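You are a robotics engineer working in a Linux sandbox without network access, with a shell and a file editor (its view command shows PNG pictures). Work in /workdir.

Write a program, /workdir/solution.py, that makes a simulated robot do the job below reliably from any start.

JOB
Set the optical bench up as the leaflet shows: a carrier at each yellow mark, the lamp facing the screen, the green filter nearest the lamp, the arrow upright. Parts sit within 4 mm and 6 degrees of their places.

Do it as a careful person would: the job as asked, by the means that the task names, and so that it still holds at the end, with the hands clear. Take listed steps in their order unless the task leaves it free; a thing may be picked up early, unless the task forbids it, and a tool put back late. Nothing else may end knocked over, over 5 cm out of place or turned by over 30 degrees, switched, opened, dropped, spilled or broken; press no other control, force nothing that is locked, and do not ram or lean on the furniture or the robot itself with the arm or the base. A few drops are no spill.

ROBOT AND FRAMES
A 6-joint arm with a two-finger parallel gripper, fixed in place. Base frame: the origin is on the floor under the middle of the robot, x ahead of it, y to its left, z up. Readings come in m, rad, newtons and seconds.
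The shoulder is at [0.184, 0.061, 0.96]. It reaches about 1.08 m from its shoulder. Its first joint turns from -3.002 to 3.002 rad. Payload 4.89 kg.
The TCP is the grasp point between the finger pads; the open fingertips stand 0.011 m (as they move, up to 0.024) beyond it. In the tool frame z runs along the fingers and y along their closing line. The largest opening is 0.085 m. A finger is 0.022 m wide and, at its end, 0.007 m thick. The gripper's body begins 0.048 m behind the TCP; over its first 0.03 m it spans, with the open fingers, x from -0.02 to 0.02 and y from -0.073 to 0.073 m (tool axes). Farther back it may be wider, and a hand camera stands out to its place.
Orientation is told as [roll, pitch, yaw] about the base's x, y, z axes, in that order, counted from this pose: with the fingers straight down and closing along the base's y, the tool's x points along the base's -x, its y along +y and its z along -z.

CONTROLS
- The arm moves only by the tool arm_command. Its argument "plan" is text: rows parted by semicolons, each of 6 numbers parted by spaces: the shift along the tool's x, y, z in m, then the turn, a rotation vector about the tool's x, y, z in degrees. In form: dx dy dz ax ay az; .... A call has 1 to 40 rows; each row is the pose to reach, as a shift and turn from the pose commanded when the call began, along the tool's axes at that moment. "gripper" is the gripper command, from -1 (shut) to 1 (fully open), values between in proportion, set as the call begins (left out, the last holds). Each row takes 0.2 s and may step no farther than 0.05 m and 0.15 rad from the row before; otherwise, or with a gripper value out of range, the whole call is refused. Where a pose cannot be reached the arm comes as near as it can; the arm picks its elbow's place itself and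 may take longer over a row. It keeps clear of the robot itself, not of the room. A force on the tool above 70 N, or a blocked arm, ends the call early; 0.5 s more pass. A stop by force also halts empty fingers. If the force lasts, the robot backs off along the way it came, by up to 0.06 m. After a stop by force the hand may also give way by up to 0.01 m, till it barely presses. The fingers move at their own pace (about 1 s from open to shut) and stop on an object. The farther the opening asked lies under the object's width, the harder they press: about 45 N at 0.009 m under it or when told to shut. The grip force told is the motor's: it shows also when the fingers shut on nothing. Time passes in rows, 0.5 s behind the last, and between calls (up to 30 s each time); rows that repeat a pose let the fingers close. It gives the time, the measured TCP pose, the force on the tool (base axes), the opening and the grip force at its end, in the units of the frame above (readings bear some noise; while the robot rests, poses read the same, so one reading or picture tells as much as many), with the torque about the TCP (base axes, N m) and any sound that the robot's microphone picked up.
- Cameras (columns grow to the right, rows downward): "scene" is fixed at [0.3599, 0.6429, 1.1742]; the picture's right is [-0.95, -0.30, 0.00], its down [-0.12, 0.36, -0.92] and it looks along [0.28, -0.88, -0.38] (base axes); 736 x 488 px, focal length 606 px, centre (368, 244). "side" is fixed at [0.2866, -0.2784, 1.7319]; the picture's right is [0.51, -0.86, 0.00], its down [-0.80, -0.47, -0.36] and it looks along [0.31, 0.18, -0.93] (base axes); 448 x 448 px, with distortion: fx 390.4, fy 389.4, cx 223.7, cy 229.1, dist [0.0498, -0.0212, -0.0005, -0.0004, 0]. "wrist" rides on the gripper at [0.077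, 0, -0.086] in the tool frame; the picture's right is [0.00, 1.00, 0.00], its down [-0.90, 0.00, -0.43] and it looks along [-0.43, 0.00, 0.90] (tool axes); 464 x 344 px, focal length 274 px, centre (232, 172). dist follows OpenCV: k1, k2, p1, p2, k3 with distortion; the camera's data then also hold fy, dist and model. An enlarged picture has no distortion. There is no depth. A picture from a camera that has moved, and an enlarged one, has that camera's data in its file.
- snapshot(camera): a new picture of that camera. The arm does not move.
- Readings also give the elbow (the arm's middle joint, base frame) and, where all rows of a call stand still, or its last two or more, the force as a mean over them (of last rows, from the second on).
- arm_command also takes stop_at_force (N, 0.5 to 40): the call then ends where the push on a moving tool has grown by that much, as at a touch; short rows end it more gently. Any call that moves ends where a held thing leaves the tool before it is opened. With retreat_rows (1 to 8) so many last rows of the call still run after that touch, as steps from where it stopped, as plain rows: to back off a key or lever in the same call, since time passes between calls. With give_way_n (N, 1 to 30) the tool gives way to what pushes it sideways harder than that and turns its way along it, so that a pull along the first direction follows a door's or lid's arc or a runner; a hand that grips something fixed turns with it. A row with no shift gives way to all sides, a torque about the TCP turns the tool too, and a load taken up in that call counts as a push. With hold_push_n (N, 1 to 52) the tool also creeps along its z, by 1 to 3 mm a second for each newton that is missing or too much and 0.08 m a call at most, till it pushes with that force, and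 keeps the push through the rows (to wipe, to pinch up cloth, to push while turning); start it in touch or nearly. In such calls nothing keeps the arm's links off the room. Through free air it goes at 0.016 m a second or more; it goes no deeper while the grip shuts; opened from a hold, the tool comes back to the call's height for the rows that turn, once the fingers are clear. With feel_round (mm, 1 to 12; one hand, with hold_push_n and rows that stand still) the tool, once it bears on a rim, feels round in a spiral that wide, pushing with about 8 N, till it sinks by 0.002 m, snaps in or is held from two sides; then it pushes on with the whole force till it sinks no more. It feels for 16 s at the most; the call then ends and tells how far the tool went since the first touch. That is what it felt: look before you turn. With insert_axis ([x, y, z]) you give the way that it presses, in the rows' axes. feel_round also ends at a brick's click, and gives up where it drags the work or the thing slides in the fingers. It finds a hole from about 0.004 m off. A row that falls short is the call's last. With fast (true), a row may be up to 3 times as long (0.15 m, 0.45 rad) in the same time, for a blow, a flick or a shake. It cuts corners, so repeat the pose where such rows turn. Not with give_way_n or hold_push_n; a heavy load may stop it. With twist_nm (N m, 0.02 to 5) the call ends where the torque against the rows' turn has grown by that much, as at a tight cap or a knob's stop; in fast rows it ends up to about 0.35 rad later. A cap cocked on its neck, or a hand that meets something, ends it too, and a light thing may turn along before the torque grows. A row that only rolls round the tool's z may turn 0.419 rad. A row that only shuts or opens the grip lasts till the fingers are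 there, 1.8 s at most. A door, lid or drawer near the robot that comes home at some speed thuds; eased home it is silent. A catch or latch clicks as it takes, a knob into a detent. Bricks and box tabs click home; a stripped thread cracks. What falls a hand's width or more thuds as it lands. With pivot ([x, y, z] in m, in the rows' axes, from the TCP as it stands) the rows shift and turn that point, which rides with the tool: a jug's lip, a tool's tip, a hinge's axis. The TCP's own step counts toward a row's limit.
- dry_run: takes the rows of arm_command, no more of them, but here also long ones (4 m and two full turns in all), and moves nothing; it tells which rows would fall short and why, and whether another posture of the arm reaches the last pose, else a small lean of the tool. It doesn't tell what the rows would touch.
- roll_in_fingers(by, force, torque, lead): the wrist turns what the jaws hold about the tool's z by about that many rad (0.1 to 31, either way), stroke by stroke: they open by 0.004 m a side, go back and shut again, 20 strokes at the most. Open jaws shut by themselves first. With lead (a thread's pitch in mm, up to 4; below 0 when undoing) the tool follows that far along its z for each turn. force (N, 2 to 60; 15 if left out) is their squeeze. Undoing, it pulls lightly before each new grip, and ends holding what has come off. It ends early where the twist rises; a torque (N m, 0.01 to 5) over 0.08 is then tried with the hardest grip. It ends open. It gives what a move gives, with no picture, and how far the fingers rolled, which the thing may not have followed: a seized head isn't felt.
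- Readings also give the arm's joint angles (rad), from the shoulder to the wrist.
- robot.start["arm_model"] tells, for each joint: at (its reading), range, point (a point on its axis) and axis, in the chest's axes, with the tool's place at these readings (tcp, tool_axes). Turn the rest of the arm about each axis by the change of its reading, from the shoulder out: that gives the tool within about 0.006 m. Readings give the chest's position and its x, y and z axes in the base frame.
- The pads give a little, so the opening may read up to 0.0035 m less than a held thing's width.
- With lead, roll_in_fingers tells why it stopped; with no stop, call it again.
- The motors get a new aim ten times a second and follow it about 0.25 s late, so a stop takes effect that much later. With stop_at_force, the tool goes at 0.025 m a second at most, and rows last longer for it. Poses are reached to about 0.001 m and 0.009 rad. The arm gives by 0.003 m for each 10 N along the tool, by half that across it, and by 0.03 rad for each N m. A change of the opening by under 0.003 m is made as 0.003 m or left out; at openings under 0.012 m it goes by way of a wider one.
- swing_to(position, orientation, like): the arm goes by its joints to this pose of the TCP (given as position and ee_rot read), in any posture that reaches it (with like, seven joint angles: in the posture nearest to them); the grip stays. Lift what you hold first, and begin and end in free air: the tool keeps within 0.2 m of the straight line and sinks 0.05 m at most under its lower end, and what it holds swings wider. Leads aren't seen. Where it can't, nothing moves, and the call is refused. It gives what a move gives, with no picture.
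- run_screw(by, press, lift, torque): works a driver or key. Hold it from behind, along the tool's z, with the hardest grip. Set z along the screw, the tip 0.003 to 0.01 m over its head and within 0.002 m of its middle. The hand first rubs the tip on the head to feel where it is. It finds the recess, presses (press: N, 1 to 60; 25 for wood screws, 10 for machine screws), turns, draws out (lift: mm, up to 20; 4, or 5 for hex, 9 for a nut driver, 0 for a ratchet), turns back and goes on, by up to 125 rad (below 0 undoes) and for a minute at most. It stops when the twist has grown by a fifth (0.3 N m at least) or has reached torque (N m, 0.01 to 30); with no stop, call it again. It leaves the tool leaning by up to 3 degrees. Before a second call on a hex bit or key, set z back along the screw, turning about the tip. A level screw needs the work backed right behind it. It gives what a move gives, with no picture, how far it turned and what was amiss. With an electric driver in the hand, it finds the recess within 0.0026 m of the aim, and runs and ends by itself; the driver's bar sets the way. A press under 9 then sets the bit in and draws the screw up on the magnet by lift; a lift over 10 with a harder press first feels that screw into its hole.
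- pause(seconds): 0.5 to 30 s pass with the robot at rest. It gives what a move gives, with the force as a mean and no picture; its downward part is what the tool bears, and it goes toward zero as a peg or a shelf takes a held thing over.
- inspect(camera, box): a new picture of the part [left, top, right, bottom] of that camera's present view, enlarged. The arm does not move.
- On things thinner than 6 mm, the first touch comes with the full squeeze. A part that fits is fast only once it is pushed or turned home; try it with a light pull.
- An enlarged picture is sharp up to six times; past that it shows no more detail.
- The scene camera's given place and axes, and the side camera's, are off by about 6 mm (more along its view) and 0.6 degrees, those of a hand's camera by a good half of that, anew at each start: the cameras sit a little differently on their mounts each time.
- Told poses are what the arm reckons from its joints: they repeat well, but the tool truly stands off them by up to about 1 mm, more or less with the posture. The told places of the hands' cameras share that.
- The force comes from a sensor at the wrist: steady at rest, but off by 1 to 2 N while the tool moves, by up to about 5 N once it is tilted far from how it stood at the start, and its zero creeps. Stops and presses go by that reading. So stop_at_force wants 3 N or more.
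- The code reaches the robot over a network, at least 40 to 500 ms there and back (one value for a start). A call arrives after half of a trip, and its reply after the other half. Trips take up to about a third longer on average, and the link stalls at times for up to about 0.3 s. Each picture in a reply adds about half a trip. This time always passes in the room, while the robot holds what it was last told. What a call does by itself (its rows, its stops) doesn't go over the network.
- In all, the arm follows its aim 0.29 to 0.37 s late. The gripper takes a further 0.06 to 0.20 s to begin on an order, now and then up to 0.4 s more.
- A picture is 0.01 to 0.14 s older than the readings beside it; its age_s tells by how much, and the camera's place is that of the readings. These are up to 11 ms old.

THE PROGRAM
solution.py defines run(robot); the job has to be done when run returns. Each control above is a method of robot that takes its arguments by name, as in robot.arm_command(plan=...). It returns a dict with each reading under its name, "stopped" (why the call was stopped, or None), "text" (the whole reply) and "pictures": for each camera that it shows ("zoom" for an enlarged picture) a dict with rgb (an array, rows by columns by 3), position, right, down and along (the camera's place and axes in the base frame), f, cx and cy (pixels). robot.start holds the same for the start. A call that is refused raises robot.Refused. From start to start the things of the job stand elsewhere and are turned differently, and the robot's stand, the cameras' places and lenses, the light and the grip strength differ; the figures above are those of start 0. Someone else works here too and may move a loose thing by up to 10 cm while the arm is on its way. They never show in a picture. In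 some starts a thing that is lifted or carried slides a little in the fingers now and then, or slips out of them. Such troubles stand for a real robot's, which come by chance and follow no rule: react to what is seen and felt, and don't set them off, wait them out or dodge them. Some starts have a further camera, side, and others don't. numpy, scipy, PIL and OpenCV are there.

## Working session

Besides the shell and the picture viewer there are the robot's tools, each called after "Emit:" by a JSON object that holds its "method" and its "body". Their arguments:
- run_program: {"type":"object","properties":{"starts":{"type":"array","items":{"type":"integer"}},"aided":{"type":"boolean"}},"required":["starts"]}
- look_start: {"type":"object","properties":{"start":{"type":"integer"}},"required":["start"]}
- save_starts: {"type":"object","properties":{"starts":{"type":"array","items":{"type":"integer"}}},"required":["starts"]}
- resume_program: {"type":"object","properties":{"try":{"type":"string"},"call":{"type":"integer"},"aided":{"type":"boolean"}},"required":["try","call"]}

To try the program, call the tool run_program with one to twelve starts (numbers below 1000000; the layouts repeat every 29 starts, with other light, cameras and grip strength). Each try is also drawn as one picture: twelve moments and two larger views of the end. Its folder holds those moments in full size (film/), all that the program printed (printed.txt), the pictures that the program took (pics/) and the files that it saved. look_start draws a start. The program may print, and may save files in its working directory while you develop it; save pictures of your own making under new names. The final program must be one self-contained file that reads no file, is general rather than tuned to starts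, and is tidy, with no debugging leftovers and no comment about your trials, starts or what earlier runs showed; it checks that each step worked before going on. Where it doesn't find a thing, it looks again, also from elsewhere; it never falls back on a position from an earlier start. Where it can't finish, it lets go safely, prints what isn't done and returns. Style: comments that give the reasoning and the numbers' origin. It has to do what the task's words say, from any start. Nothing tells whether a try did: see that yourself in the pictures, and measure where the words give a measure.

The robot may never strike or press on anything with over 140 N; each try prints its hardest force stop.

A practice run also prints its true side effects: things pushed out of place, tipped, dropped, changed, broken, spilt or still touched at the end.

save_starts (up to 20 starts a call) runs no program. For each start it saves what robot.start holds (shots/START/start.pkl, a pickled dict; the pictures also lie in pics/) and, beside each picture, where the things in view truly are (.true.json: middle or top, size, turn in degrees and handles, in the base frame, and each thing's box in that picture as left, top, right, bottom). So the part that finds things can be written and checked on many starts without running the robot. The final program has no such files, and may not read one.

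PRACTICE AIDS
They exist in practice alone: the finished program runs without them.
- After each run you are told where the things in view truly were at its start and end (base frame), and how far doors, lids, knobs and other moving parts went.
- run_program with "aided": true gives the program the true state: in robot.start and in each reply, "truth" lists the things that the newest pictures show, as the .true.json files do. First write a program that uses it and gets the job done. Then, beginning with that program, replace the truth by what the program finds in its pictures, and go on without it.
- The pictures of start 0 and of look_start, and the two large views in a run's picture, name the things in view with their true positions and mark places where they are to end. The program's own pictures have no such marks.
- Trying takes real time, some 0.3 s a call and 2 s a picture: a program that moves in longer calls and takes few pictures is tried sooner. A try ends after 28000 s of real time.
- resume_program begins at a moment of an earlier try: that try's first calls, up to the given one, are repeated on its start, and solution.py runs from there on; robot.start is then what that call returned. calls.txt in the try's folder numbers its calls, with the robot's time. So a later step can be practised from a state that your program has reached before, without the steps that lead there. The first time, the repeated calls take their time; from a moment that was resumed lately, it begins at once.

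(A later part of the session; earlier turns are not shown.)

Emit:
{"method": "run_program", "body": {"starts": [291,292,294,307,313,317]}}

```text
start 291: the program ran to its end; ended at 2580 s after 1093 calls; force stops 0; side effects: none; picture: runs/013_start291/film.png
truly, at the start (base frame, m): bench rail middle [0.641, -0.18, 0.757], turned -90.0 degrees; rail carrier middle [0.538, -0.286, 0.762], turned 12.0 degrees; rail carrier middle [0.499, -0.208, 0.762], turned -50.0 degrees; rail carrier middle [0.494, -0.363, 0.762], turned -20.0 degrees; rail carrier middle [0.549, -0.45, 0.762], turned 94.0 degrees; rail carrier middle [0.553, -0.576, 0.762], turned 45.0 degrees; single frame middle [0.739, 0.109, 0.784], turned -87.0 degrees; bench lamp middle [0.805, 0.061, 0.765], turned -152.0 degrees; mounted lens middle [0.748, -0.073, 0.791], turned -87.0 degrees; wide frame middle [0.531, 0.112, 0.784], turned -91.0 degrees; double frame middle [0.456, 0.062, 0.754], turned -148.0 degrees; arrow target middle [0.805, -0.204, 0.771], turned -98.0 degrees; picture screen middle [0.792, -0.298, 0.773], turned -98.0 degrees; aperture plate middle [0.779, -0.392, 0.771], turned -98.0 degrees; colour filter middle [0.77, -0.472, 0.771], turned -98.0 degrees; post holder middle [0.53, 0.056, 0.752], turned -91.0 degrees
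truly, at the end (base frame, m): bench rail middle [0.641, -0.18, 0.757], turned -90.0 degrees; rail carrier middle [0.699, -0.033, 0.768], turned -91.0 degrees; rail carrier middle [0.645, 0.02, 0.784], turned -90.0 degrees; rail carrier middle [0.645, -0.139, 0.784], turned -90.0 degrees; rail carrier middle [0.645, -0.21, 0.784], turned 90.0 degrees; rail carrier middle [0.645, -0.359, 0.784], turned 90.0 degrees; single frame middle [0.645, -0.139, 0.823], turned 180.0 degrees; bench lamp middle [0.645, 0.018, 0.828], turned 0.0 degrees; mounted lens middle [0.645, -0.211, 0.83], turned 0.0 degrees; wide frame middle [0.646, -0.36, 0.823], turned 180.0 degrees; double frame middle [0.734, -0.034, 0.791], turned 179.0 degrees; arrow target middle [0.805, -0.204, 0.771], turned -98.0 degrees; picture screen middle [0.646, -0.359, 0.854], turned 180.0 degrees; aperture plate middle [0.644, -0.138, 0.852], turned 180.0 degrees; colour filter middle [0.717, 0.189, 0.741], turned -91.0 degrees; plate holder middle [0.788, -0.338, 0.748], turned -98.0 degrees
1743 carrier 2: the carrier 2 is not to be found
1889 carrier 2: no grip on the carrier 2 is free
1907 carrier 2: no grip on the carrier 2 is free
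1924 carrier 2: no grip on the carrier 2 is free
1965 carrier 2: no grip on the carrier 2 is free
1980 carrier 2: no grip on the carrier 2 is free
1997 carrier 2: no grip on the carrier 2 is free
2192 carrier 2: no grip on the carrier 2 is free
2210 carrier 2: no grip on the carrier 2 is free
2227 carrier 2: no grip on the carrier 2 is free
2315 carrier 2: no grip on the carrier 2 is free
2331 carrier 2: no grip on the carrier 2 is free
2348 carrier 2: no grip on the carrier 2 is free
2434 carrier 2: no grip on the carrier 2 is free
2453 carrier 2: no grip on the carrier 2 is free
2471 carrier 2: no grip on the carrier 2 is free
2512 carrier 2: no grip on the carrier 2 is free
2527 carrier 2: no grip on the carrier 2 is free
2543 carrier 2: no grip on the carrier 2 is free
2580 Not done: the carrier 2 is not at its place.
2580 Not done: the double frame is not at its place.
2580 Not done: the filter is not at its place.
2580 Not done: the arrow is not at its place.
END 509 pics 462 cpu 654 MB

start 292: the program ran to its end; ended at 2082 s after 1090 calls; force stops 0; side effects: none; picture: runs/013_start292/film.png
truly, at the start (base frame, m): bench rail middle [0.582, -0.084, 0.757], turned 89.0 degrees; rail carrier middle [0.423, -0.176, 0.762], turned 167.0 degrees; rail carrier middle [0.4, -0.256, 0.762], turned 165.0 degrees; rail carrier middle [0.48, -0.186, 0.762], turned -90.0 degrees; rail carrier middle [0.479, -0.323, 0.762], turned 24.0 degrees; rail carrier middle [0.562, -0.397, 0.762], turned 23.0 degrees; single frame middle [0.705, 0.202, 0.784], turned -90.0 degrees; bench lamp middle [0.779, 0.034, 0.756], turned 98.0 degrees; mounted lens middle [0.705, 0.02, 0.791], turned -90.0 degrees; wide frame middle [0.439, 0.171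, 0.784], turned -74.0 degrees; double frame middle [0.585, 0.279, 0.754], turned 124.0 degrees; arrow target middle [0.722, -0.147, 0.771], turned -81.0 degrees; picture screen middle [0.737, -0.241, 0.773], turned -81.0 degrees; aperture plate middle [0.752, -0.335, 0.771], turned -81.0 degrees; colour filter middle [0.767, -0.413, 0.771], turned -81.0 degrees; plate holder middle [0.744, -0.28, 0.748], turned -81.0 degrees
truly, at the end (base frame, m): bench rail middle [0.582, -0.084, 0.757], turned 89.0 degrees; rail carrier middle [0.581, 0.096, 0.784], turned 89.0 degrees; rail carrier middle [0.577, -0.124, 0.784], turned 89.0 degrees; rail carrier middle [0.578, -0.054, 0.784], turned -91.0 degrees; rail carrier middle [0.576, -0.203, 0.784], turned -91.0 degrees; rail carrier middle [0.574, -0.284, 0.784], turned -91.0 degrees; single frame middle [0.577, -0.124, 0.823], turned 179.0 degrees; bench lamp middle [0.779, 0.034, 0.756], turned 98.0 degrees; mounted lens middle [0.578, -0.055, 0.83], turned 179.0 degrees; wide frame middle [0.581, 0.096, 0.823], turned 179.0 degrees; double frame middle [0.575, -0.203, 0.823], turned -1.0 degrees; arrow target middle [0.576, -0.194, 0.852], turned 179.0 degrees; picture screen middle [0.737, -0.241, 0.773], turned -81.0 degrees; aperture plate middle [0.578, -0.123, 0.852], turned 179.0 degrees; colour filter middle [0.575, -0.212, 0.852], turned 179.0 degrees; plate holder middle [0.744, -0.28, 0.748], turned -81.0 degrees
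458 lamp: no free way
486 lamp: no free way
513 lamp: no free way
1343 aperture: the aperture is not to be found
solution.py:890: RuntimeWarning: overflow encountered in square
  edge = np.exp(-0.5 * (gaps / blur)**2) * seen[:, :EDGES]
1716 aperture: the aperture is not to be found
2082 _for(thing, mistaken[0] if mistaken else None, mistaken)
    ~~~~~~~~~~~~~^^^^^^^^^^^^^^^^^^^^^^^^^^^^^^^^^^^^^^^^^^^^^^^^^^^^
  File "solution.py", line 1718, in look_for
    views, self.doubts = self.overview(), False
                         ~~~~~~~~~~~~~^^
  File "solution.py", line 1671, in overview
    views.append(self.arm.picture())
                 ~~~~~~~~~~~~~~~~^^
  File "solution.py", line 1574, in picture
    return self.view(self.robot.inspect(camera="wrist", box=box)["pictures"]["zoom"])
           ~~~~~~~~~^^^^^^^^^^^^^^^^^^^^^^^^^^^^^^^^^^^^^^^^^^^^^^^^^^^^^^^^^^^^^^^^^
  File "solution.py", line 1997, in g
    if after: after(self, r, *a, **k)
              ~~~~~^^^^^^^^^^^^^^^^^^
  File "solution.py", line 2011, in _view
    if _n[0] > 520: raise SystemError('too many pictures')
                    ^^^^^^^^^^^^^^^^^^^^^^^^^^^^^^^^^^^^^^
SystemError: too many pictures

END 521 pics 343 cpu 622 MB

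start 294: the program ran to its end; ended at 1507 s after 820 calls; force stops 0; side effects: none; picture: runs/013_start294/film.png
truly, at the start (base frame, m): bench rail middle [0.704, -0.187, 0.757], turned -91.0 degrees; rail carrier middle [0.579, -0.264, 0.762], turned -163.0 degrees; rail carrier middle [0.606, -0.382, 0.762], turned -75.0 degrees; rail carrier middle [0.506, -0.284, 0.762], turned 130.0 degrees; rail carrier middle [0.574, -0.532, 0.762], turned 36.0 degrees; rail carrier middle [0.575, -0.635, 0.762], turned -94.0 degrees; single frame middle [0.803, 0.033, 0.784], turned -90.0 degrees; bench lamp middle [0.871, -0.106, 0.756], turned 36.0 degrees; mounted lens middle [0.805, -0.149, 0.791], turned -90.0 degrees; wide frame middle [0.572, 0.036, 0.784], turned -85.0 degrees; double frame middle [0.581, -0.111, 0.775], turned -15.0 degrees; arrow target middle [0.814, -0.242, 0.771], turned -85.0 degrees; picture screen middle [0.822, -0.337, 0.773], turned -85.0 degrees; aperture plate middle [0.829, -0.431, 0.771], turned -85.0 degrees; colour filter middle [0.837, -0.511, 0.771], turned -85.0 degrees; post holder middle [0.576, -0.02, 0.752], turned -85.0 degrees
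truly, at the end (base frame, m): bench rail middle [0.704, -0.187, 0.757], turned -91.0 degrees; rail carrier middle [0.712, 0.012, 0.784], turned 89.0 degrees; rail carrier middle [0.709, -0.147, 0.784], turned -91.0 degrees; rail carrier middle [0.763, -0.048, 0.769], turned 91.0 degrees; rail carrier middle [0.708, -0.218, 0.784], turned 89.0 degrees; rail carrier middle [0.705, -0.368, 0.784], turned -91.0 degrees; single frame middle [0.709, -0.147, 0.823], turned 178.0 degrees; bench lamp middle [0.712, 0.01, 0.828], turned -1.0 degrees; mounted lens middle [0.708, -0.218, 0.83], turned -1.0 degrees; wide frame middle [0.705, -0.368, 0.823], turned 179.0 degrees; double frame middle [0.803, -0.047, 0.792], turned 1.0 degrees; arrow target middle [0.828, -0.056, 0.806], turned -179.0 degrees; picture screen middle [0.705, -0.368, 0.854], turned 179.0 degrees; aperture plate middle [0.708, -0.147, 0.852], turned 178.0 degrees; colour filter middle [0.796, 0.189, 0.741], turned -91.0 degrees; plate holder middle [0.826, -0.377, 0.748], turned -85.0 degrees
1448 carrier 2: no grip on the carrier 2 is free
1460 carrier 2: no grip on the carrier 2 is free
1472 carrier 2: no grip on the carrier 2 is free
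1507 Not done: the filter is not at its place.
END 376 pics 303 cpu 553 MB

start 307: the program ran to its end; ended at 2624 s after 1129 calls; force stops 0; side effects: none; picture: runs/013_start307/film.png
truly, at the start (base frame, m): bench rail middle [0.644, -0.176, 0.757], turned -92.0 degrees; rail carrier middle [0.548, -0.199, 0.762], turned 17.0 degrees; rail carrier middle [0.487, -0.268, 0.762], turned -176.0 degrees; rail carrier middle [0.499, -0.35, 0.762], turned -132.0 degrees; rail carrier middle [0.513, -0.457, 0.762], turned 115.0 degrees; rail carrier middle [0.599, -0.487, 0.762], turned 9.0 degrees; single frame middle [0.761, 0.12, 0.784], turned -93.0 degrees; bench lamp middle [0.817, 0.027, 0.765], turned -179.0 degrees; mounted lens middle [0.753, -0.062, 0.791], turned -93.0 degrees; wide frame middle [0.528, 0.051, 0.784], turned -84.0 degrees; double frame middle [0.444, 0.108, 0.754], turned -40.0 degrees; arrow target middle [0.775, -0.261, 0.771], turned -93.0 degrees; picture screen middle [0.769, -0.355, 0.773], turned -93.0 degrees; aperture plate middle [0.763, -0.45, 0.771], turned -93.0 degrees; colour filter middle [0.76, -0.53, 0.771], turned -93.0 degrees
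truly, at the end (base frame, m): bench rail middle [0.644, -0.176, 0.757], turned -92.0 degrees; rail carrier middle [0.655, 0.023, 0.784], turned -92.0 degrees; rail carrier middle [0.707, -0.033, 0.768], turned 88.0 degrees; rail carrier middle [0.65, -0.137, 0.784], turned -92.0 degrees; rail carrier middle [0.647, -0.207, 0.784], turned 88.0 degrees; rail carrier middle [0.643, -0.357, 0.784], turned -92.0 degrees; single frame middle [0.65, -0.136, 0.823], turned 178.0 degrees; bench lamp middle [0.655, 0.021, 0.828], turned -2.0 degrees; mounted lens middle [0.648, -0.207, 0.83], turned -2.0 degrees; wide frame middle [0.643, -0.357, 0.823], turned 178.0 degrees; double frame middle [0.742, -0.034, 0.791], turned 178.0 degrees; arrow target middle [0.766, -0.044, 0.807], turned 177.0 degrees; picture screen middle [0.644, -0.357, 0.854], turned 178.0 degrees; aperture plate middle [0.65, -0.136, 0.852], turned 178.0 degrees; colour filter middle [0.758, 0.248, 0.741], turned -92.0 degrees; post holder middle [0.534, -0.004, 0.752], turned -84.0 degrees
540 lamp: the arm was stopped on its way
1994 carrier 2: no grip on the carrier 2 is free
2008 carrier 2: no grip on the carrier 2 is free
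2025 carrier 2: no grip on the carrier 2 is free
2428 aperture: the aperture is not to be found
2624 "solution.py", line 1943, in fit
    self.examine(part)
    ~~~~~~~~~~~~^^^^^^
  File "solution.py", line 1733, in examine
    views = self.close_ups(thing, apply(thing.pose, thing.shape.skin))
  File "solution.py", line 1683, in close_ups
    views.append(self.arm.picture(middle + 1.15 * (points - middle)))
                 ~~~~~~~~~~~~~~~~^^^^^^^^^^^^^^^^^^^^^^^^^^^^^^^^^^^
  File "solution.py", line 1574, in picture
    return self.view(self.robot.inspect(camera="wrist", box=box)["pictures"]["zoom"])
           ~~~~~~~~~^^^^^^^^^^^^^^^^^^^^^^^^^^^^^^^^^^^^^^^^^^^^^^^^^^^^^^^^^^^^^^^^^
  File "solution.py", line 1997, in g
    if after: after(self, r, *a, **k)
              ~~~~~^^^^^^^^^^^^^^^^^^
  File "solution.py", line 2011, in _view
    if _n[0] > 520: raise SystemError('too many pictures')
                    ^^^^^^^^^^^^^^^^^^^^^^^^^^^^^^^^^^^^^^
SystemError: too many pictures

END 521 pics 421 cpu 626 MB

start 313: the program ran to its end; ended at 2456 s after 1127 calls; force stops 0; side effects: none; picture: runs/013_start313/film.png
truly, at the start (base frame, m): bench rail middle [0.801, -0.22, 0.757], turned -89.0 degrees; rail carrier middle [0.676, -0.27, 0.762], turned -155.0 degrees; rail carrier middle [0.663, -0.363, 0.762], turned -79.0 degrees; rail carrier middle [0.654, -0.426, 0.762], turned -119.0 degrees; rail carrier middle [0.636, -0.502, 0.762], turned -51.0 degrees; rail carrier middle [0.732, -0.55, 0.762], turned 62.0 degrees; single frame middle [0.911, 0.075, 0.784], turned -93.0 degrees; bench lamp middle [0.954, -0.036, 0.766], turned -159.0 degrees; mounted lens middle [0.902, -0.107, 0.791], turned -93.0 degrees; wide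 frame middle [0.688, -0.056, 0.784], turned -112.0 degrees; double frame middle [0.681, 0.09, 0.754], turned -165.0 degrees; arrow target middle [0.914, -0.266, 0.771], turned -84.0 degrees; picture screen middle [0.925, -0.36, 0.773], turned -84.0 degrees; aperture plate middle [0.935, -0.454, 0.771], turned -84.0 degrees; colour filter middle [0.945, -0.534, 0.771], turned -84.0 degrees; post holder middle [0.667, -0.108, 0.752], turned -112.0 degrees
truly, at the end (base frame, m): bench rail middle [0.801, -0.22, 0.757], turned -89.0 degrees; rail carrier middle [0.8, -0.02, 0.784], turned 92.0 degrees; rail carrier middle [0.802, -0.1, 0.784], turned -88.0 degrees; rail carrier middle [0.804, -0.18, 0.784], turned -89.0 degrees; rail carrier middle [0.806, -0.25, 0.784], turned -89.0 degrees; rail carrier middle [0.809, -0.4, 0.784], turned 91.0 degrees; single frame middle [0.804, -0.18, 0.823], turned -179.0 degrees; bench lamp middle [0.8, -0.022, 0.828], turned 2.0 degrees; mounted lens middle [0.806, -0.25, 0.83], turned -179.0 degrees; wide frame middle [0.809, -0.4, 0.823], turned -179.0 degrees; double frame middle [0.802, -0.1, 0.823], turned -178.0 degrees; arrow target middle [0.801, -0.109, 0.852], turned -178.0 degrees; picture screen middle [0.925, -0.36, 0.773], turned -84.0 degrees; aperture plate middle [0.805, -0.179, 0.852], turned -179.0 degrees; colour filter middle [0.809, 0.229, 0.741], turned -84.0 degrees
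980 filter: no grip on the filter is free
1084 filter: the filter is no longer where it was
1277 filter: no grip on the filter is free
1991 aperture: the aperture is not to be found
2316 aperture: the aperture is not to be found
2455 _for(thing, mistaken[0] if mistaken else None, mistaken)
    ~~~~~~~~~~~~~^^^^^^^^^^^^^^^^^^^^^^^^^^^^^^^^^^^^^^^^^^^^^^^^^^^^
  File "solution.py", line 1718, in look_for
    views, self.doubts = self.overview(), False
                         ~~~~~~~~~~~~~^^
  File "solution.py", line 1671, in overview
    views.append(self.arm.picture())
                 ~~~~~~~~~~~~~~~~^^
  File "solution.py", line 1574, in picture
    return self.view(self.robot.inspect(camera="wrist", box=box)["pictures"]["zoom"])
           ~~~~~~~~~^^^^^^^^^^^^^^^^^^^^^^^^^^^^^^^^^^^^^^^^^^^^^^^^^^^^^^^^^^^^^^^^^
  File "solution.py", line 1997, in g
    if after: after(self, r, *a, **k)
              ~~~~~^^^^^^^^^^^^^^^^^^
  File "solution.py", line 2011, in _view
    if _n[0] > 520: raise SystemError('too many pictures')
                    ^^^^^^^^^^^^^^^^^^^^^^^^^^^^^^^^^^^^^^
SystemError: too many pictures

END 521 pics 391 cpu 611 MB

start 317: the program ran to its end; ended at 1235 s after 584 calls; force stops 0; side effects: none; picture: runs/013_start317/film.png
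truly, at the start (base frame, m): bench rail middle [0.698, -0.099, 0.757], turned -90.0 degrees; rail carrier middle [0.563, -0.144, 0.762], turned 27.0 degrees; rail carrier middle [0.597, -0.244, 0.762], turned -102.0 degrees; rail carrier middle [0.529, -0.301, 0.762], turned -149.0 degrees; rail carrier middle [0.639, -0.43, 0.762], turned -113.0 degrees; rail carrier middle [0.534, -0.536, 0.762], turned 161.0 degrees; single frame middle [0.8, 0.2, 0.784], turned -91.0 degrees; bench lamp middle [0.857, 0.057, 0.771], turned 135.0 degrees; mounted lens middle [0.796, 0.018, 0.791], turned -91.0 degrees; wide frame middle [0.59, 0.263, 0.784], turned -88.0 degrees; double frame middle [0.738, 0.283, 0.754], turned 89.0 degrees; arrow target middle [0.874, -0.102, 0.771], turned -99.0 degrees; picture screen middle [0.858, -0.195, 0.773], turned -99.0 degrees; aperture plate middle [0.843, -0.289, 0.771], turned -99.0 degrees; colour filter middle [0.832, -0.368, 0.771], turned -99.0 degrees
truly, at the end (base frame, m): bench rail middle [0.698, -0.099, 0.757], turned -90.0 degrees; rail carrier middle [0.702, 0.101, 0.784], turned -90.0 degrees; rail carrier middle [0.702, 0.021, 0.784], turned -90.0 degrees; rail carrier middle [0.702, -0.058, 0.784], turned 90.0 degrees; rail carrier middle [0.703, -0.129, 0.784], turned -90.0 degrees; rail carrier middle [0.703, -0.279, 0.784], turned 90.0 degrees; single frame middle [0.702, -0.058, 0.823], turned 180.0 degrees; bench lamp middle [0.702, 0.099, 0.828], turned 0.0 degrees; mounted lens middle [0.703, -0.129, 0.83], turned -180.0 degrees; wide frame middle [0.704, -0.279, 0.823], turned -180.0 degrees; double frame middle [0.702, 0.021, 0.823], turned -180.0 degrees; arrow target middle [0.702, 0.013, 0.852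], turned -180.0 degrees; picture screen middle [0.704, -0.279, 0.854], turned -180.0 degrees; aperture plate middle [0.702, -0.057, 0.852], turned 180.0 degrees; colour filter middle [0.702, 0.031, 0.852], turned -180.0 degrees; plate holder middle [0.853, -0.235, 0.748], turned -99.0 degrees
END 257 pics 204 cpu 490 MB
```

```bash
cd /workdir; tail -3 /tmp/mon.txt; awk '{print $2}' /tmp/mon.txt | sort -n | tail -1; grep -h mount runs/013*/log.txt; awk '/== filter/{f=1} f{print; n++} n>75{exit}' runs/013_start294/log.txt | cut -c1-170
```

```text
16:44:57 355 python3.13:18/0.8 process_api:13/1.4 ps:3/0.0 awk:3/0.0 bash:3/0.0 bash:3/0.0 bash:2/0.0 
16:45:27 347 python3.13:18/0.8 process_api:13/1.4 ps:3/0.0 bash:3/0.0 awk:3/0.0 bash:3/0.0 bash:2/0.0 
16:45:57 349 python3.13:18/0.8 process_api:13/1.4 ps:3/0.0 bash:3/0.0 awk:3/0.0 bash:3/0.0 bash:2/0.0 
2815
 105.5|  89 mount [-2.5 -0.6 -8.2  0.4 -1.4  0.6] marks [-199.75 -120.25  -40.     30.    180.  ] h 0.7405
  95.6|  84 mount [ 1.6 -2.7 -2.6 -0.1 -1.8 -7.2] marks [-200.5  -120.5   -40.25   29.75  179.75] h 0.7403
  80.8|  91 mount [-1.4  2.  -0.2  0.5  8.  -0.8] marks [-199.5  -119.75  -39.5    30.25  180.5 ] h 0.7404
 110.6|  91 mount [ 1.9 -1.7 -5.2  1.6 -2.   4.3] marks [-200.25 -120.25  -40.     30.25  180.  ] h 0.7407
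  95.2|  93 mount [-3.4 -0.4  2.6 -3.7  1.4 -0.7] marks [-199.75 -119.75  -39.5    30.5   180.5 ] h 0.7406
  88.4|  80 mount [ 2.8  3.  -2.8  0.5  0.2  0. ] marks [-199.75 -120.    -40.     30.25  180.25] h 0.7404
 742.1| 173 == filter
 750.0| 173   find filter v171 0.63 ([0.8375, -0.5104, 0.7715], 1)
 750.0| 173    fit filter v171 q 0.79 d [ 0.  -0.  -0.4] [-0. -0.  0.]
 750.0| 173 == double frame
 763.0| 174   find double frame v174 0.76 ([0.7112, -0.0675, 0.8232], 0)
 763.0| 174    fit double frame v174 q 0.81 d [-0. -0.  0.] [-0.  0.  0.]
 763.0| 174   mis 0.11 [ 0.3 -0.3  0.1] [ 0.1 -0.1  0.1]
 763.0| 176   plan 2.4 rank 1.8 w 50 lean 14 15 room 0.008 0.008 direct
 770.5| 176    fit filter v175 q 0.91 d [ 0.1 -0.2  0. ] [ 0. -0. -0.]
 773.3| 176    fit filter v176 q 0.91 d [0. 0. 0.] [0. 0. 0.]
 773.3| 176    settle [ 0.4  0.4 -0.1] [ 0.1 -0.2 -0. ]
 774.9| 176    jaws 41.0 -> 49.9 32N [-0.8, -0.6, 0.3]
 777.6| 177    held v177 q 0.86 [-0.5 -0.5 -0.2] [-0.4 -0.9  0. ] 
 785.2| 177    held v178 q 0.83 [-0.4 -0.4 -0.1] [-0.3 -0.7  0. ] 
 785.2| 178    fit double frame v178 q 0.82 d [-0.1 -0.  -0.1] [-0.1  0.   0.2]
 787.5| 178    held v179 q 0.79 [-0.3 -0.3 -0.2] [-0.1 -1.   0.1] 
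 787.5| 178    fit double frame v179 q 0.79 d [-0.2  0.1 -0.1] [ 0.2  0.  -0. ]
 791.0| 178    settle [-0.  -0.2  0. ] [-0.3  0.1 -0.2]
 796.5| 178    in, short -0.1 [-0.2, -0.4, 2.3]
 797.7| 178    jaws 66.0 -> 66.0 0N [0.3, 0.0, -0.3]
 808.5| 179   find filter v182 0.63 ([0.7118, -0.0584, 0.8523], 1)
 808.5| 179    fit filter v182 q 0.70 d [-0.   0.  -0.1] [0.1 0.  0. ]
 808.5| 179   mis 0.23 [0.6 0.6 0.1] [1.3 0.1 0.2]
 808.5| 179 == arrow
 818.0| 180   find arrow v185 0.74 ([0.8145, -0.2415, 0.7712], 1)
 818.0| 180    fit arrow v185 q 0.89 d [ 0.  0. -0.] [0.1 0.  0. ]
 818.0| 180 == double frame
 825.6| 181   find double frame v188 0.78 ([0.7113, -0.0673, 0.8233], 0)
 825.6| 181    fit double frame v188 q 0.81 d [-0. -0. -0.] [-0.  0.  0.]
 825.6| 181   mis 0.09 [ 0.2 -0.4  0.2] [-0.3  0.   0.5]
 825.6| 183   plan 1.9 rank 1.2 w 50 lean 1 0 room 0.008 0.008 direct
 832.1| 183    fit arrow v189 q 0.90 d [ 0.2 -0.  -0.1] [-0.   0.1 -0. ]
 835.1| 183    fit arrow v190 q 0.92 d [-0.  -0.2 -0. ] [-0.   0.1  0. ]
 835.1| 183    settle [0.1 0.6 0.4] [-0.1  0.   0.1]
 836.7| 183    jaws 41.0 -> 49.9 32N [-0.3, -0.2, 1.0]
 839.3| 184    held v191 q 0.82 [ 0.9 -0.7 -0.8] [-0.4 -1.8 -0.5] SLID 0.8 2.1
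 845.7| 185    held v192 q 0.81 [ 0.9 -0.4 -0.9] [-0.1 -1.8 -0.4] 
 845.7| 185    fit double frame v192 q 0.73 d [-0.3  0.  -0.1] [-0.  0. -0.]
 848.0| 185    held v193 q 0.79 [ 0.8 -0.5 -0.8] [-0.1 -1.8 -0.4] 
 848.0| 185    fit double frame v193 q 0.72 d [ 0.1 -0.4  0.1] [ 0.1 -0.   0. ]
 848.0| 185    settle [-0.1 -0.1  0.1] [ 0.2  0.  -0. ]
 854.2| 185    in, short 0.3 [-0.6, -1.0, 4.5]
 855.9| 185    jaws 66.0 -> 66.0 0N [-0.4, -0.6, -0.1]
 866.0| 187   find arrow v196 0.43 ([0.7118, -0.0756, 0.8521], 0)
 866.0| 187    fit arrow v196 q 0.77 d [-0.  0. -0.] [-0.  0.  0.]
 866.0| 187   mis 0.36 [ 1.   1.4 -0.3] [ 0.5 -0.4 -0.4]
 866.0| 187 == aperture
 875.8| 189   find aperture v199 0.39 ([0.8295, -0.4308, 0.7715], 1)
 875.8| 189    fit aperture v199 q 0.68 d [ 0.1  0.  -0. ] [ 0.1 -0.2 -0. ]
 875.8| 189 == single frame
 888.9| 190   find single frame v202 0.86 ([0.7094, -0.1468, 0.8234], 0)
 888.9| 190    fit single frame v202 q 0.82 d [ 0.  0. -0.] [ 0. -0.  0.]
 888.9| 190   mis 0.09 [ 0.3  0.2 -0.2] [-0.  -0.1 -0.3]
 888.9| 191   plan 1.9 rank 1.8 w 50 lean 2 0 room 0.008 0.008 direct
 895.1| 191    fit aperture v203 q 0.65 d [ 0.1 -0.1 -0. ] [-0.1 -0.1  0. ]
 897.9| 191    fit aperture v204 q 0.66 d [-0.1 -0.  -0.1] [-0.1  0.1  0.1]
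 897.9| 191    settle [-0.1 -0.  -0. ] [-0.  -0.3  0.2]
 899.4| 191    jaws 41.1 -> 49.9 32N [-0.8, -0.3, 1.1]
 902.1| 192    held v205 q 0.69 [ 0.1 -0.3  0.2] [ 0.1 -0.3 -0.2] 
 908.4| 193    held v206 q 0.75 [ 0.6 -0.5 -0.1] [-0.1 -0.8 -0.3] SLID 0.9 1.1
 908.4| 193    fit single frame v206 q 0.81 d [-0.   0.4 -0.1] [0.  0.  0.1]
 910.7| 193    held v207 q 0.76 [ 0.7 -0.6 -0.3] [-0.2 -0.8 -0.4] 
 910.7| 193    fit single frame v207 q 0.82 d [-0.1 -0.2 -0.1] [0. 0. 0.]
 915.7| 193    settle [ 0.  -0.1 -0.3] [ 0.   0.1 -0.1]
 921.4| 193    STOP stopped in row 25: F [-0.3, -0.7, 0.8] []
 921.4| 193    in, short 0.6 [-0.3, -0.7, 0.8]
 922.7| 193    jaws 66.1 -> 66.0 0N [-0.3, -0.5, 0.2]
 933.9| 195   find aperture v210 0.25 ([0.709, -0.1462, 0.8523], 0)
 933.9| 195    fit aperture v210 q 0.71 d [ 0.   0.1 -0.1] [ 0.3 -0.  -0. ]
 933.9| 195   mis 0.14 [-0.1  0.7 -0. ] [ 0.4 -0.  -0.3]
 933.9| 195 == screen
 943.8| 196   find screen v213 0.68 ([0.822, -0.336, 0.7732], 2)
 943.8| 196    fit screen v213 q 0.81 d [-0.  -0.1 -0. ] [0. 0. 0.]
 943.8| 196 == wide frame
 951.8| 197   find wide frame v216 0.71 ([0.7053, -0.3673, 0.8231], 0)
 951.8| 197    fit wide frame v216 q 0.79 d [-0. -0. -0.] [-0. -0.  0.]
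```

View /workdir/runs/013_start294/film.png

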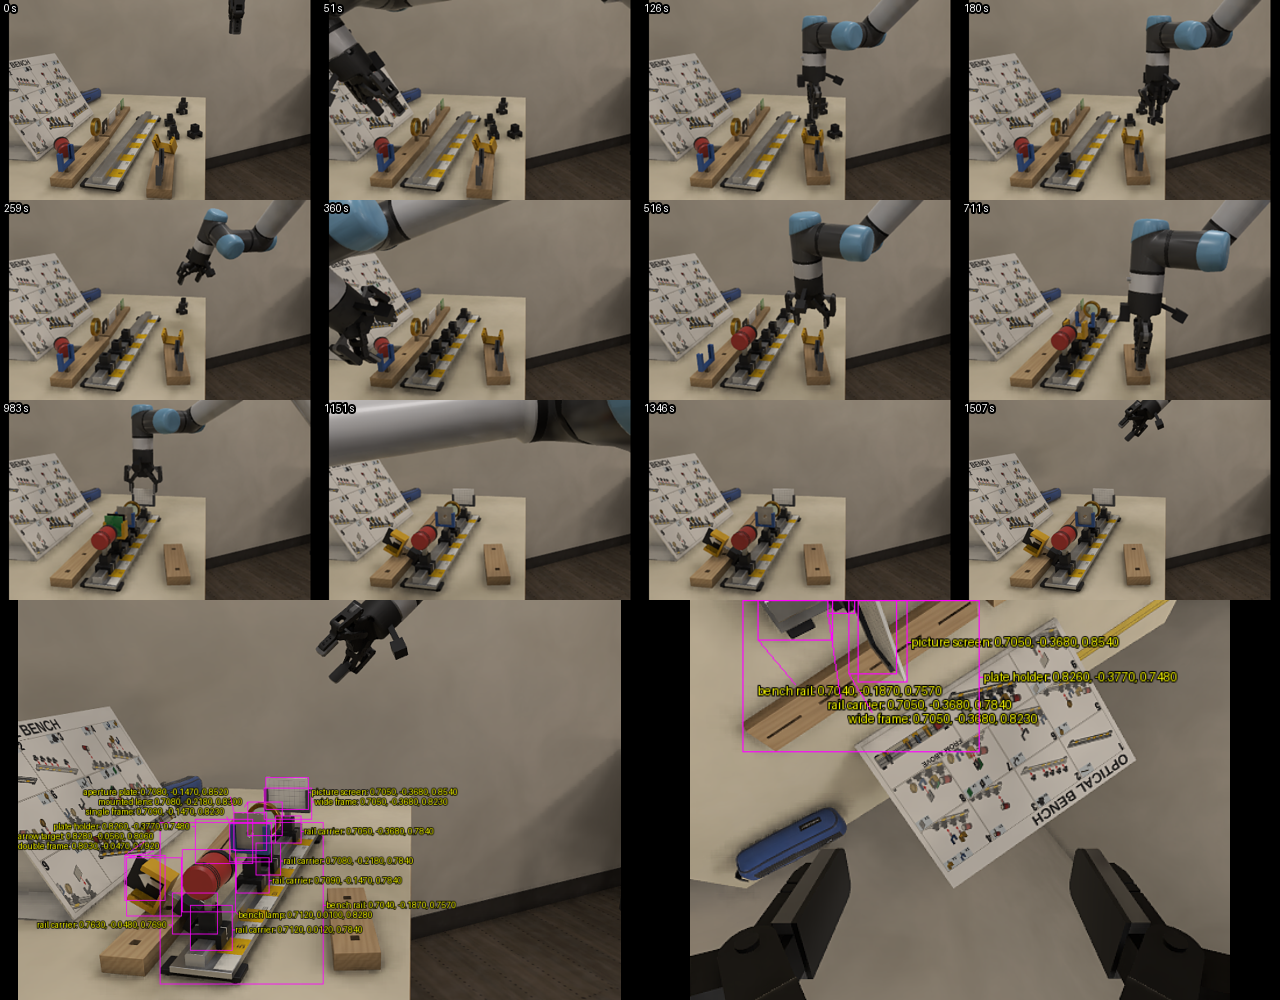

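```bash
cd /workdir; awk '/== filter/{c++} c==2{print; n++} n>42{exit}' runs/013_start294/log.txt | cut -c1-170; echo ======; awk '/== filter/{c++} c==1{print; n++} n>42{exit}' runs/013_start291/log.txt | cut -c1-170
```

```text
1093.2| 211 == filter
1101.9| 212   find filter v257 0.37 ([0.7121, -0.0579, 0.8522], 180)
1101.9| 212    fit filter v257 q 0.78 d [ 0.  0. -0.] [ 0. -0.  0.]
1101.9| 212 == double frame
1109.5| 213   find double frame v260 0.58 ([0.7113, -0.0671, 0.8234], 0)
1109.5| 213    fit double frame v260 q 0.81 d [-0. -0. -0.] [-0.   0.1 -0. ]
1109.5| 213   mis 0.12 [-0.2  0.2 -0.5] [0.  0.2 0.1]
1109.5| 218   plan 5.8 rank 5.8 w 50 lean 0 0 room 0.008 0.008 VIA [770.  190.  796.4] [-126.2  128.2    0. ]
1119.2| 218    fit filter v261 q 0.84 d [-0.2 -0.2  0. ] [-0.3 -0.  -0.1]
1122.2| 218    fit filter v262 q 0.85 d [-0.2 -0.1  0.1] [-0.2 -0.   0.1]
1122.2| 218    settle [-0.8  0.1 -0.1] [-0.1  0.4 -0.2]
1124.3| 218    jaws 41.0 -> 49.9 35N [-0.7, -0.5, 0.0]
1127.0| 219    held v263 q 0.70 [ 0.9 -0.3  0.6] [ 0.2 -0.3 -0. ] 
1134.3| 220    held v264 q 0.88 [ 0.9 -0.4  0.4] [ 0.1 -0.4  0.1] 
1138.5| 220    STOP stopped in row 15: F [-0.3, 0.6, 0.8] []
1139.8| 220    jaws 66.0 -> 66.0 0N [-0.5, 0.2, 0.3]
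1151.4| 221   find filter v267 0.80 ([0.797, 0.1895, 0.7415], 90)
1151.4| 221    fit filter v267 q 0.87 d [ 0. -0.  0.] [-0. -0.  0.]
1188.2| 223   gone arrow
1188.2| 223   gone double frame
1188.2| 224   gone carrier 2
1188.2| 229   find arrow v281 0.12 ([0.7577, -0.0393, 0.7613], 70)
1188.2| 234   find double frame v281 0.28 ([0.8031, -0.0474, 0.7925], 61)
1188.2| 240   find carrier 2 v281 0.11 ([0.7614, -0.051, 0.7738], 56)
1215.0| 240   find filter v284 0.76 ([0.7966, 0.1897, 0.7416], 90)
1215.0| 240    fit filter v284 q 0.78 d [ 0.  0. -0.] [0. 0. 0.]
1215.0| 240 == double frame
1223.6| 241   find double frame v287 0.49 ([0.803, -0.047, 0.7926], 61)
1223.6| 241    fit double frame v287 q 0.62 d [ 0. -0. -0.] [-0. -0.  0.]
1223.6| 241 == carrier 2
1260.9| 248   find arrow v301 0.24 ([0.8284, -0.0558, 0.8064], 61)
1260.9| 252   find carrier 2 v301 0.13 ([0.7639, -0.0454, 0.7704], 57)
1306.2| 258   find carrier 2 v315 0.13 ([0.7506, -0.0513, 0.7664], 96)
1345.6| 268   find carrier 2 v329 0.11 ([0.7526, -0.0469, 0.7612], 107)
1389.1| 275   find carrier 2 v343 0.13 ([0.7577, -0.0444, 0.7628], 133)
1430.9| 282   find carrier 2 v357 0.21 ([0.7638, -0.0475, 0.7693], 59)
1447.7| 283   find carrier 2 v360 0.62 ([0.7634, -0.0475, 0.7692], 57)
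1447.7| 283    fit carrier 2 v360 q 0.75 d [ 0.  0. -0.] [-0.1 -0.1  0. ]
1447.7| 288   NO PLAN
carrier 2: no grip on the carrier 2 is free
1460.1| 289   find carrier 2 v363 0.63 ([0.7636, -0.0472, 0.769], 57)
1460.1| 289    fit carrier 2 v363 q 0.75 d [-0.  0. -0.] [-0.1  0.   0.1]
1460.1| 294   NO PLAN
======
1085.5| 189 == filter
1096.4| 190   find filter v201 0.60 ([0.7693, -0.4705, 0.7714], 1)
1096.4| 190    fit filter v201 q 0.80 d [-0.  0.  0.] [0.1 0.  0. ]
1096.4| 190 == double frame
1111.3| 190   find double frame v204 0.68 ([0.6449, -0.0584, 0.8236], 0)
1111.3| 191    fit double frame v204 q 0.83 d [-0. -0.  0.] [-0.  0. -0.]
1111.3| 191   mis 0.20 [-0.7 -0.6 -0.1] [-0.1  0.  -0. ]
1111.3| 193   plan 1.9 rank 1.8 w 50 lean 1 0 room 0.008 0.008 direct
1120.6| 193    fit filter v205 q 0.89 d [-0.1  0.1 -0. ] [-0.1 -0.  -0. ]
1124.2| 193    fit filter v206 q 0.90 d [ 0.3 -0.1  0.1] [ 0.   0.1 -0.2]
1126.7| 193    settle [-0.1  0.5 -0.6] [ 0.1  0.2 -0.1]
1129.2| 193    jaws 41.0 -> 49.9 42N [1.1, 0.4, -1.1]
1132.3| 193    held v207 q 0.88 [ 0.4 -0.4 -0.3] [-0.1 -0.4  0. ] 
1140.2| 194    held v208 q 0.82 [ 0.6 -0.3 -0.2] [-0.  -0.6  0. ] 
1140.2| 194    fit double frame v208 q 0.81 d [-0.4 -0.1 -0.1] [ 0.1  0.  -0. ]
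1143.7| 194    held v209 q 0.84 [ 0.5 -0.4 -0.1] [-0.1 -0.5  0. ] 
1143.7| 194    fit double frame v209 q 0.80 d [ 0.3  0.  -0. ] [0.2 0.  0. ]
1153.9| 194    settle [-0.1 -0.1 -0.4] [-0.   0.1 -0.1]
1160.0| 194    in, short -0.2 [0.6, 0.4, 1.8]
1161.7| 194    jaws 66.0 -> 65.5 0N [0.9, -0.4, -0.2]
1175.1| 196   find filter v212 0.38 ([0.645, -0.0485, 0.8522], 180)
1175.1| 196    fit filter v212 q 0.74 d [-0.  -0.  -0.1] [-0.1 -0.  -0. ]
1175.1| 196 == double frame
1186.9| 197   find double frame v215 0.72 ([0.6446, -0.0578, 0.8235], 0)
1186.9| 197    fit double frame v215 q 0.82 d [-0. -0. -0.] [-0.  0.  0.]
1186.9| 197   mis 0.28 [-0.2 -0.9 -0.3] [ 0.2 -0.1 -0.6]
1186.9| 203   plan 5.8 rank 5.8 w 50 lean 0 0 room 0.008 0.008 VIA [689.9 190.  796.5] [127.9 126.5   0.2]
1198.1| 203    fit filter v216 q 0.85 d [-0.4 -0.3  0.1] [-0.3 -0.   0.1]
1202.0| 203    fit filter v217 q 0.86 d [ 0.1 -0.2  0.1] [-0.1  0.   0. ]
1202.0| 203    settle [ 0.  -0.   0.8] [ 0.  -0.2 -0. ]
1205.2| 203    jaws 41.0 -> 49.9 41N [1.1, 1.0, -0.6]
1208.3| 203    held v218 q 0.70 [ 0.2 -0.  -0.5] [0.2 0.1 0.2] 
1216.2| 204    held v219 q 0.89 [ 0.1 -0.3 -0.5] [-0.2  0.   0.1] 
1221.3| 204    STOP stopped in row 16: F [1.4, 1.0, -0.1] []
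1222.9| 204    jaws 66.0 -> 65.5 0N [1.3, 0.7, -0.6]
1236.1| 205   find filter v222 0.75 ([0.7161, 0.1901, 0.7418], 90)
1236.1| 205    fit filter v222 q 0.85 d [-0.  0.  0.] [-0.  0. -0.]
1286.7| 208   gone double frame
1286.7| 208   gone carrier 2
1286.7| 213   find double frame v236 0.35 ([0.7331, -0.0325, 0.7917], 56)
1286.7| 218   find carrier 2 v236 0.15 ([0.6871, -0.0316, 0.7624], 100)
1311.2| 218   find filter v239 0.85 ([0.716, 0.1901, 0.7419], 90)
1311.2| 218    fit filter v239 q 0.85 d [ 0. -0.  0.] [-0.  0.  0.]
```

```bash
cd /workdir; python3 rl.py runs/013_start291 216r 217 218 219r; grep -n -A7 " 120[0-9]\.\| 121[0-6]\." runs/013_start291/calls.txt | head -40 | cut -c1-250
```

```text
489:489 1202.0 s arm_command
490:490 1202.5 s inspect
491:491 1205.2 s arm_command
492:492 1208.3 s arm_command
493:493 1208.7 s inspect
494:494 1216.2 s arm_command
495:495 1216.6 s inspect
496-496 1221.3 s arm_command
497-497 1222.9 s arm_command
498-498 1225.3 s arm_command
499-499 1227.9 s arm_command
500-500 1228.3 s inspect
501-501 1232.0 s arm_command
502-502 1232.5 s inspect
```

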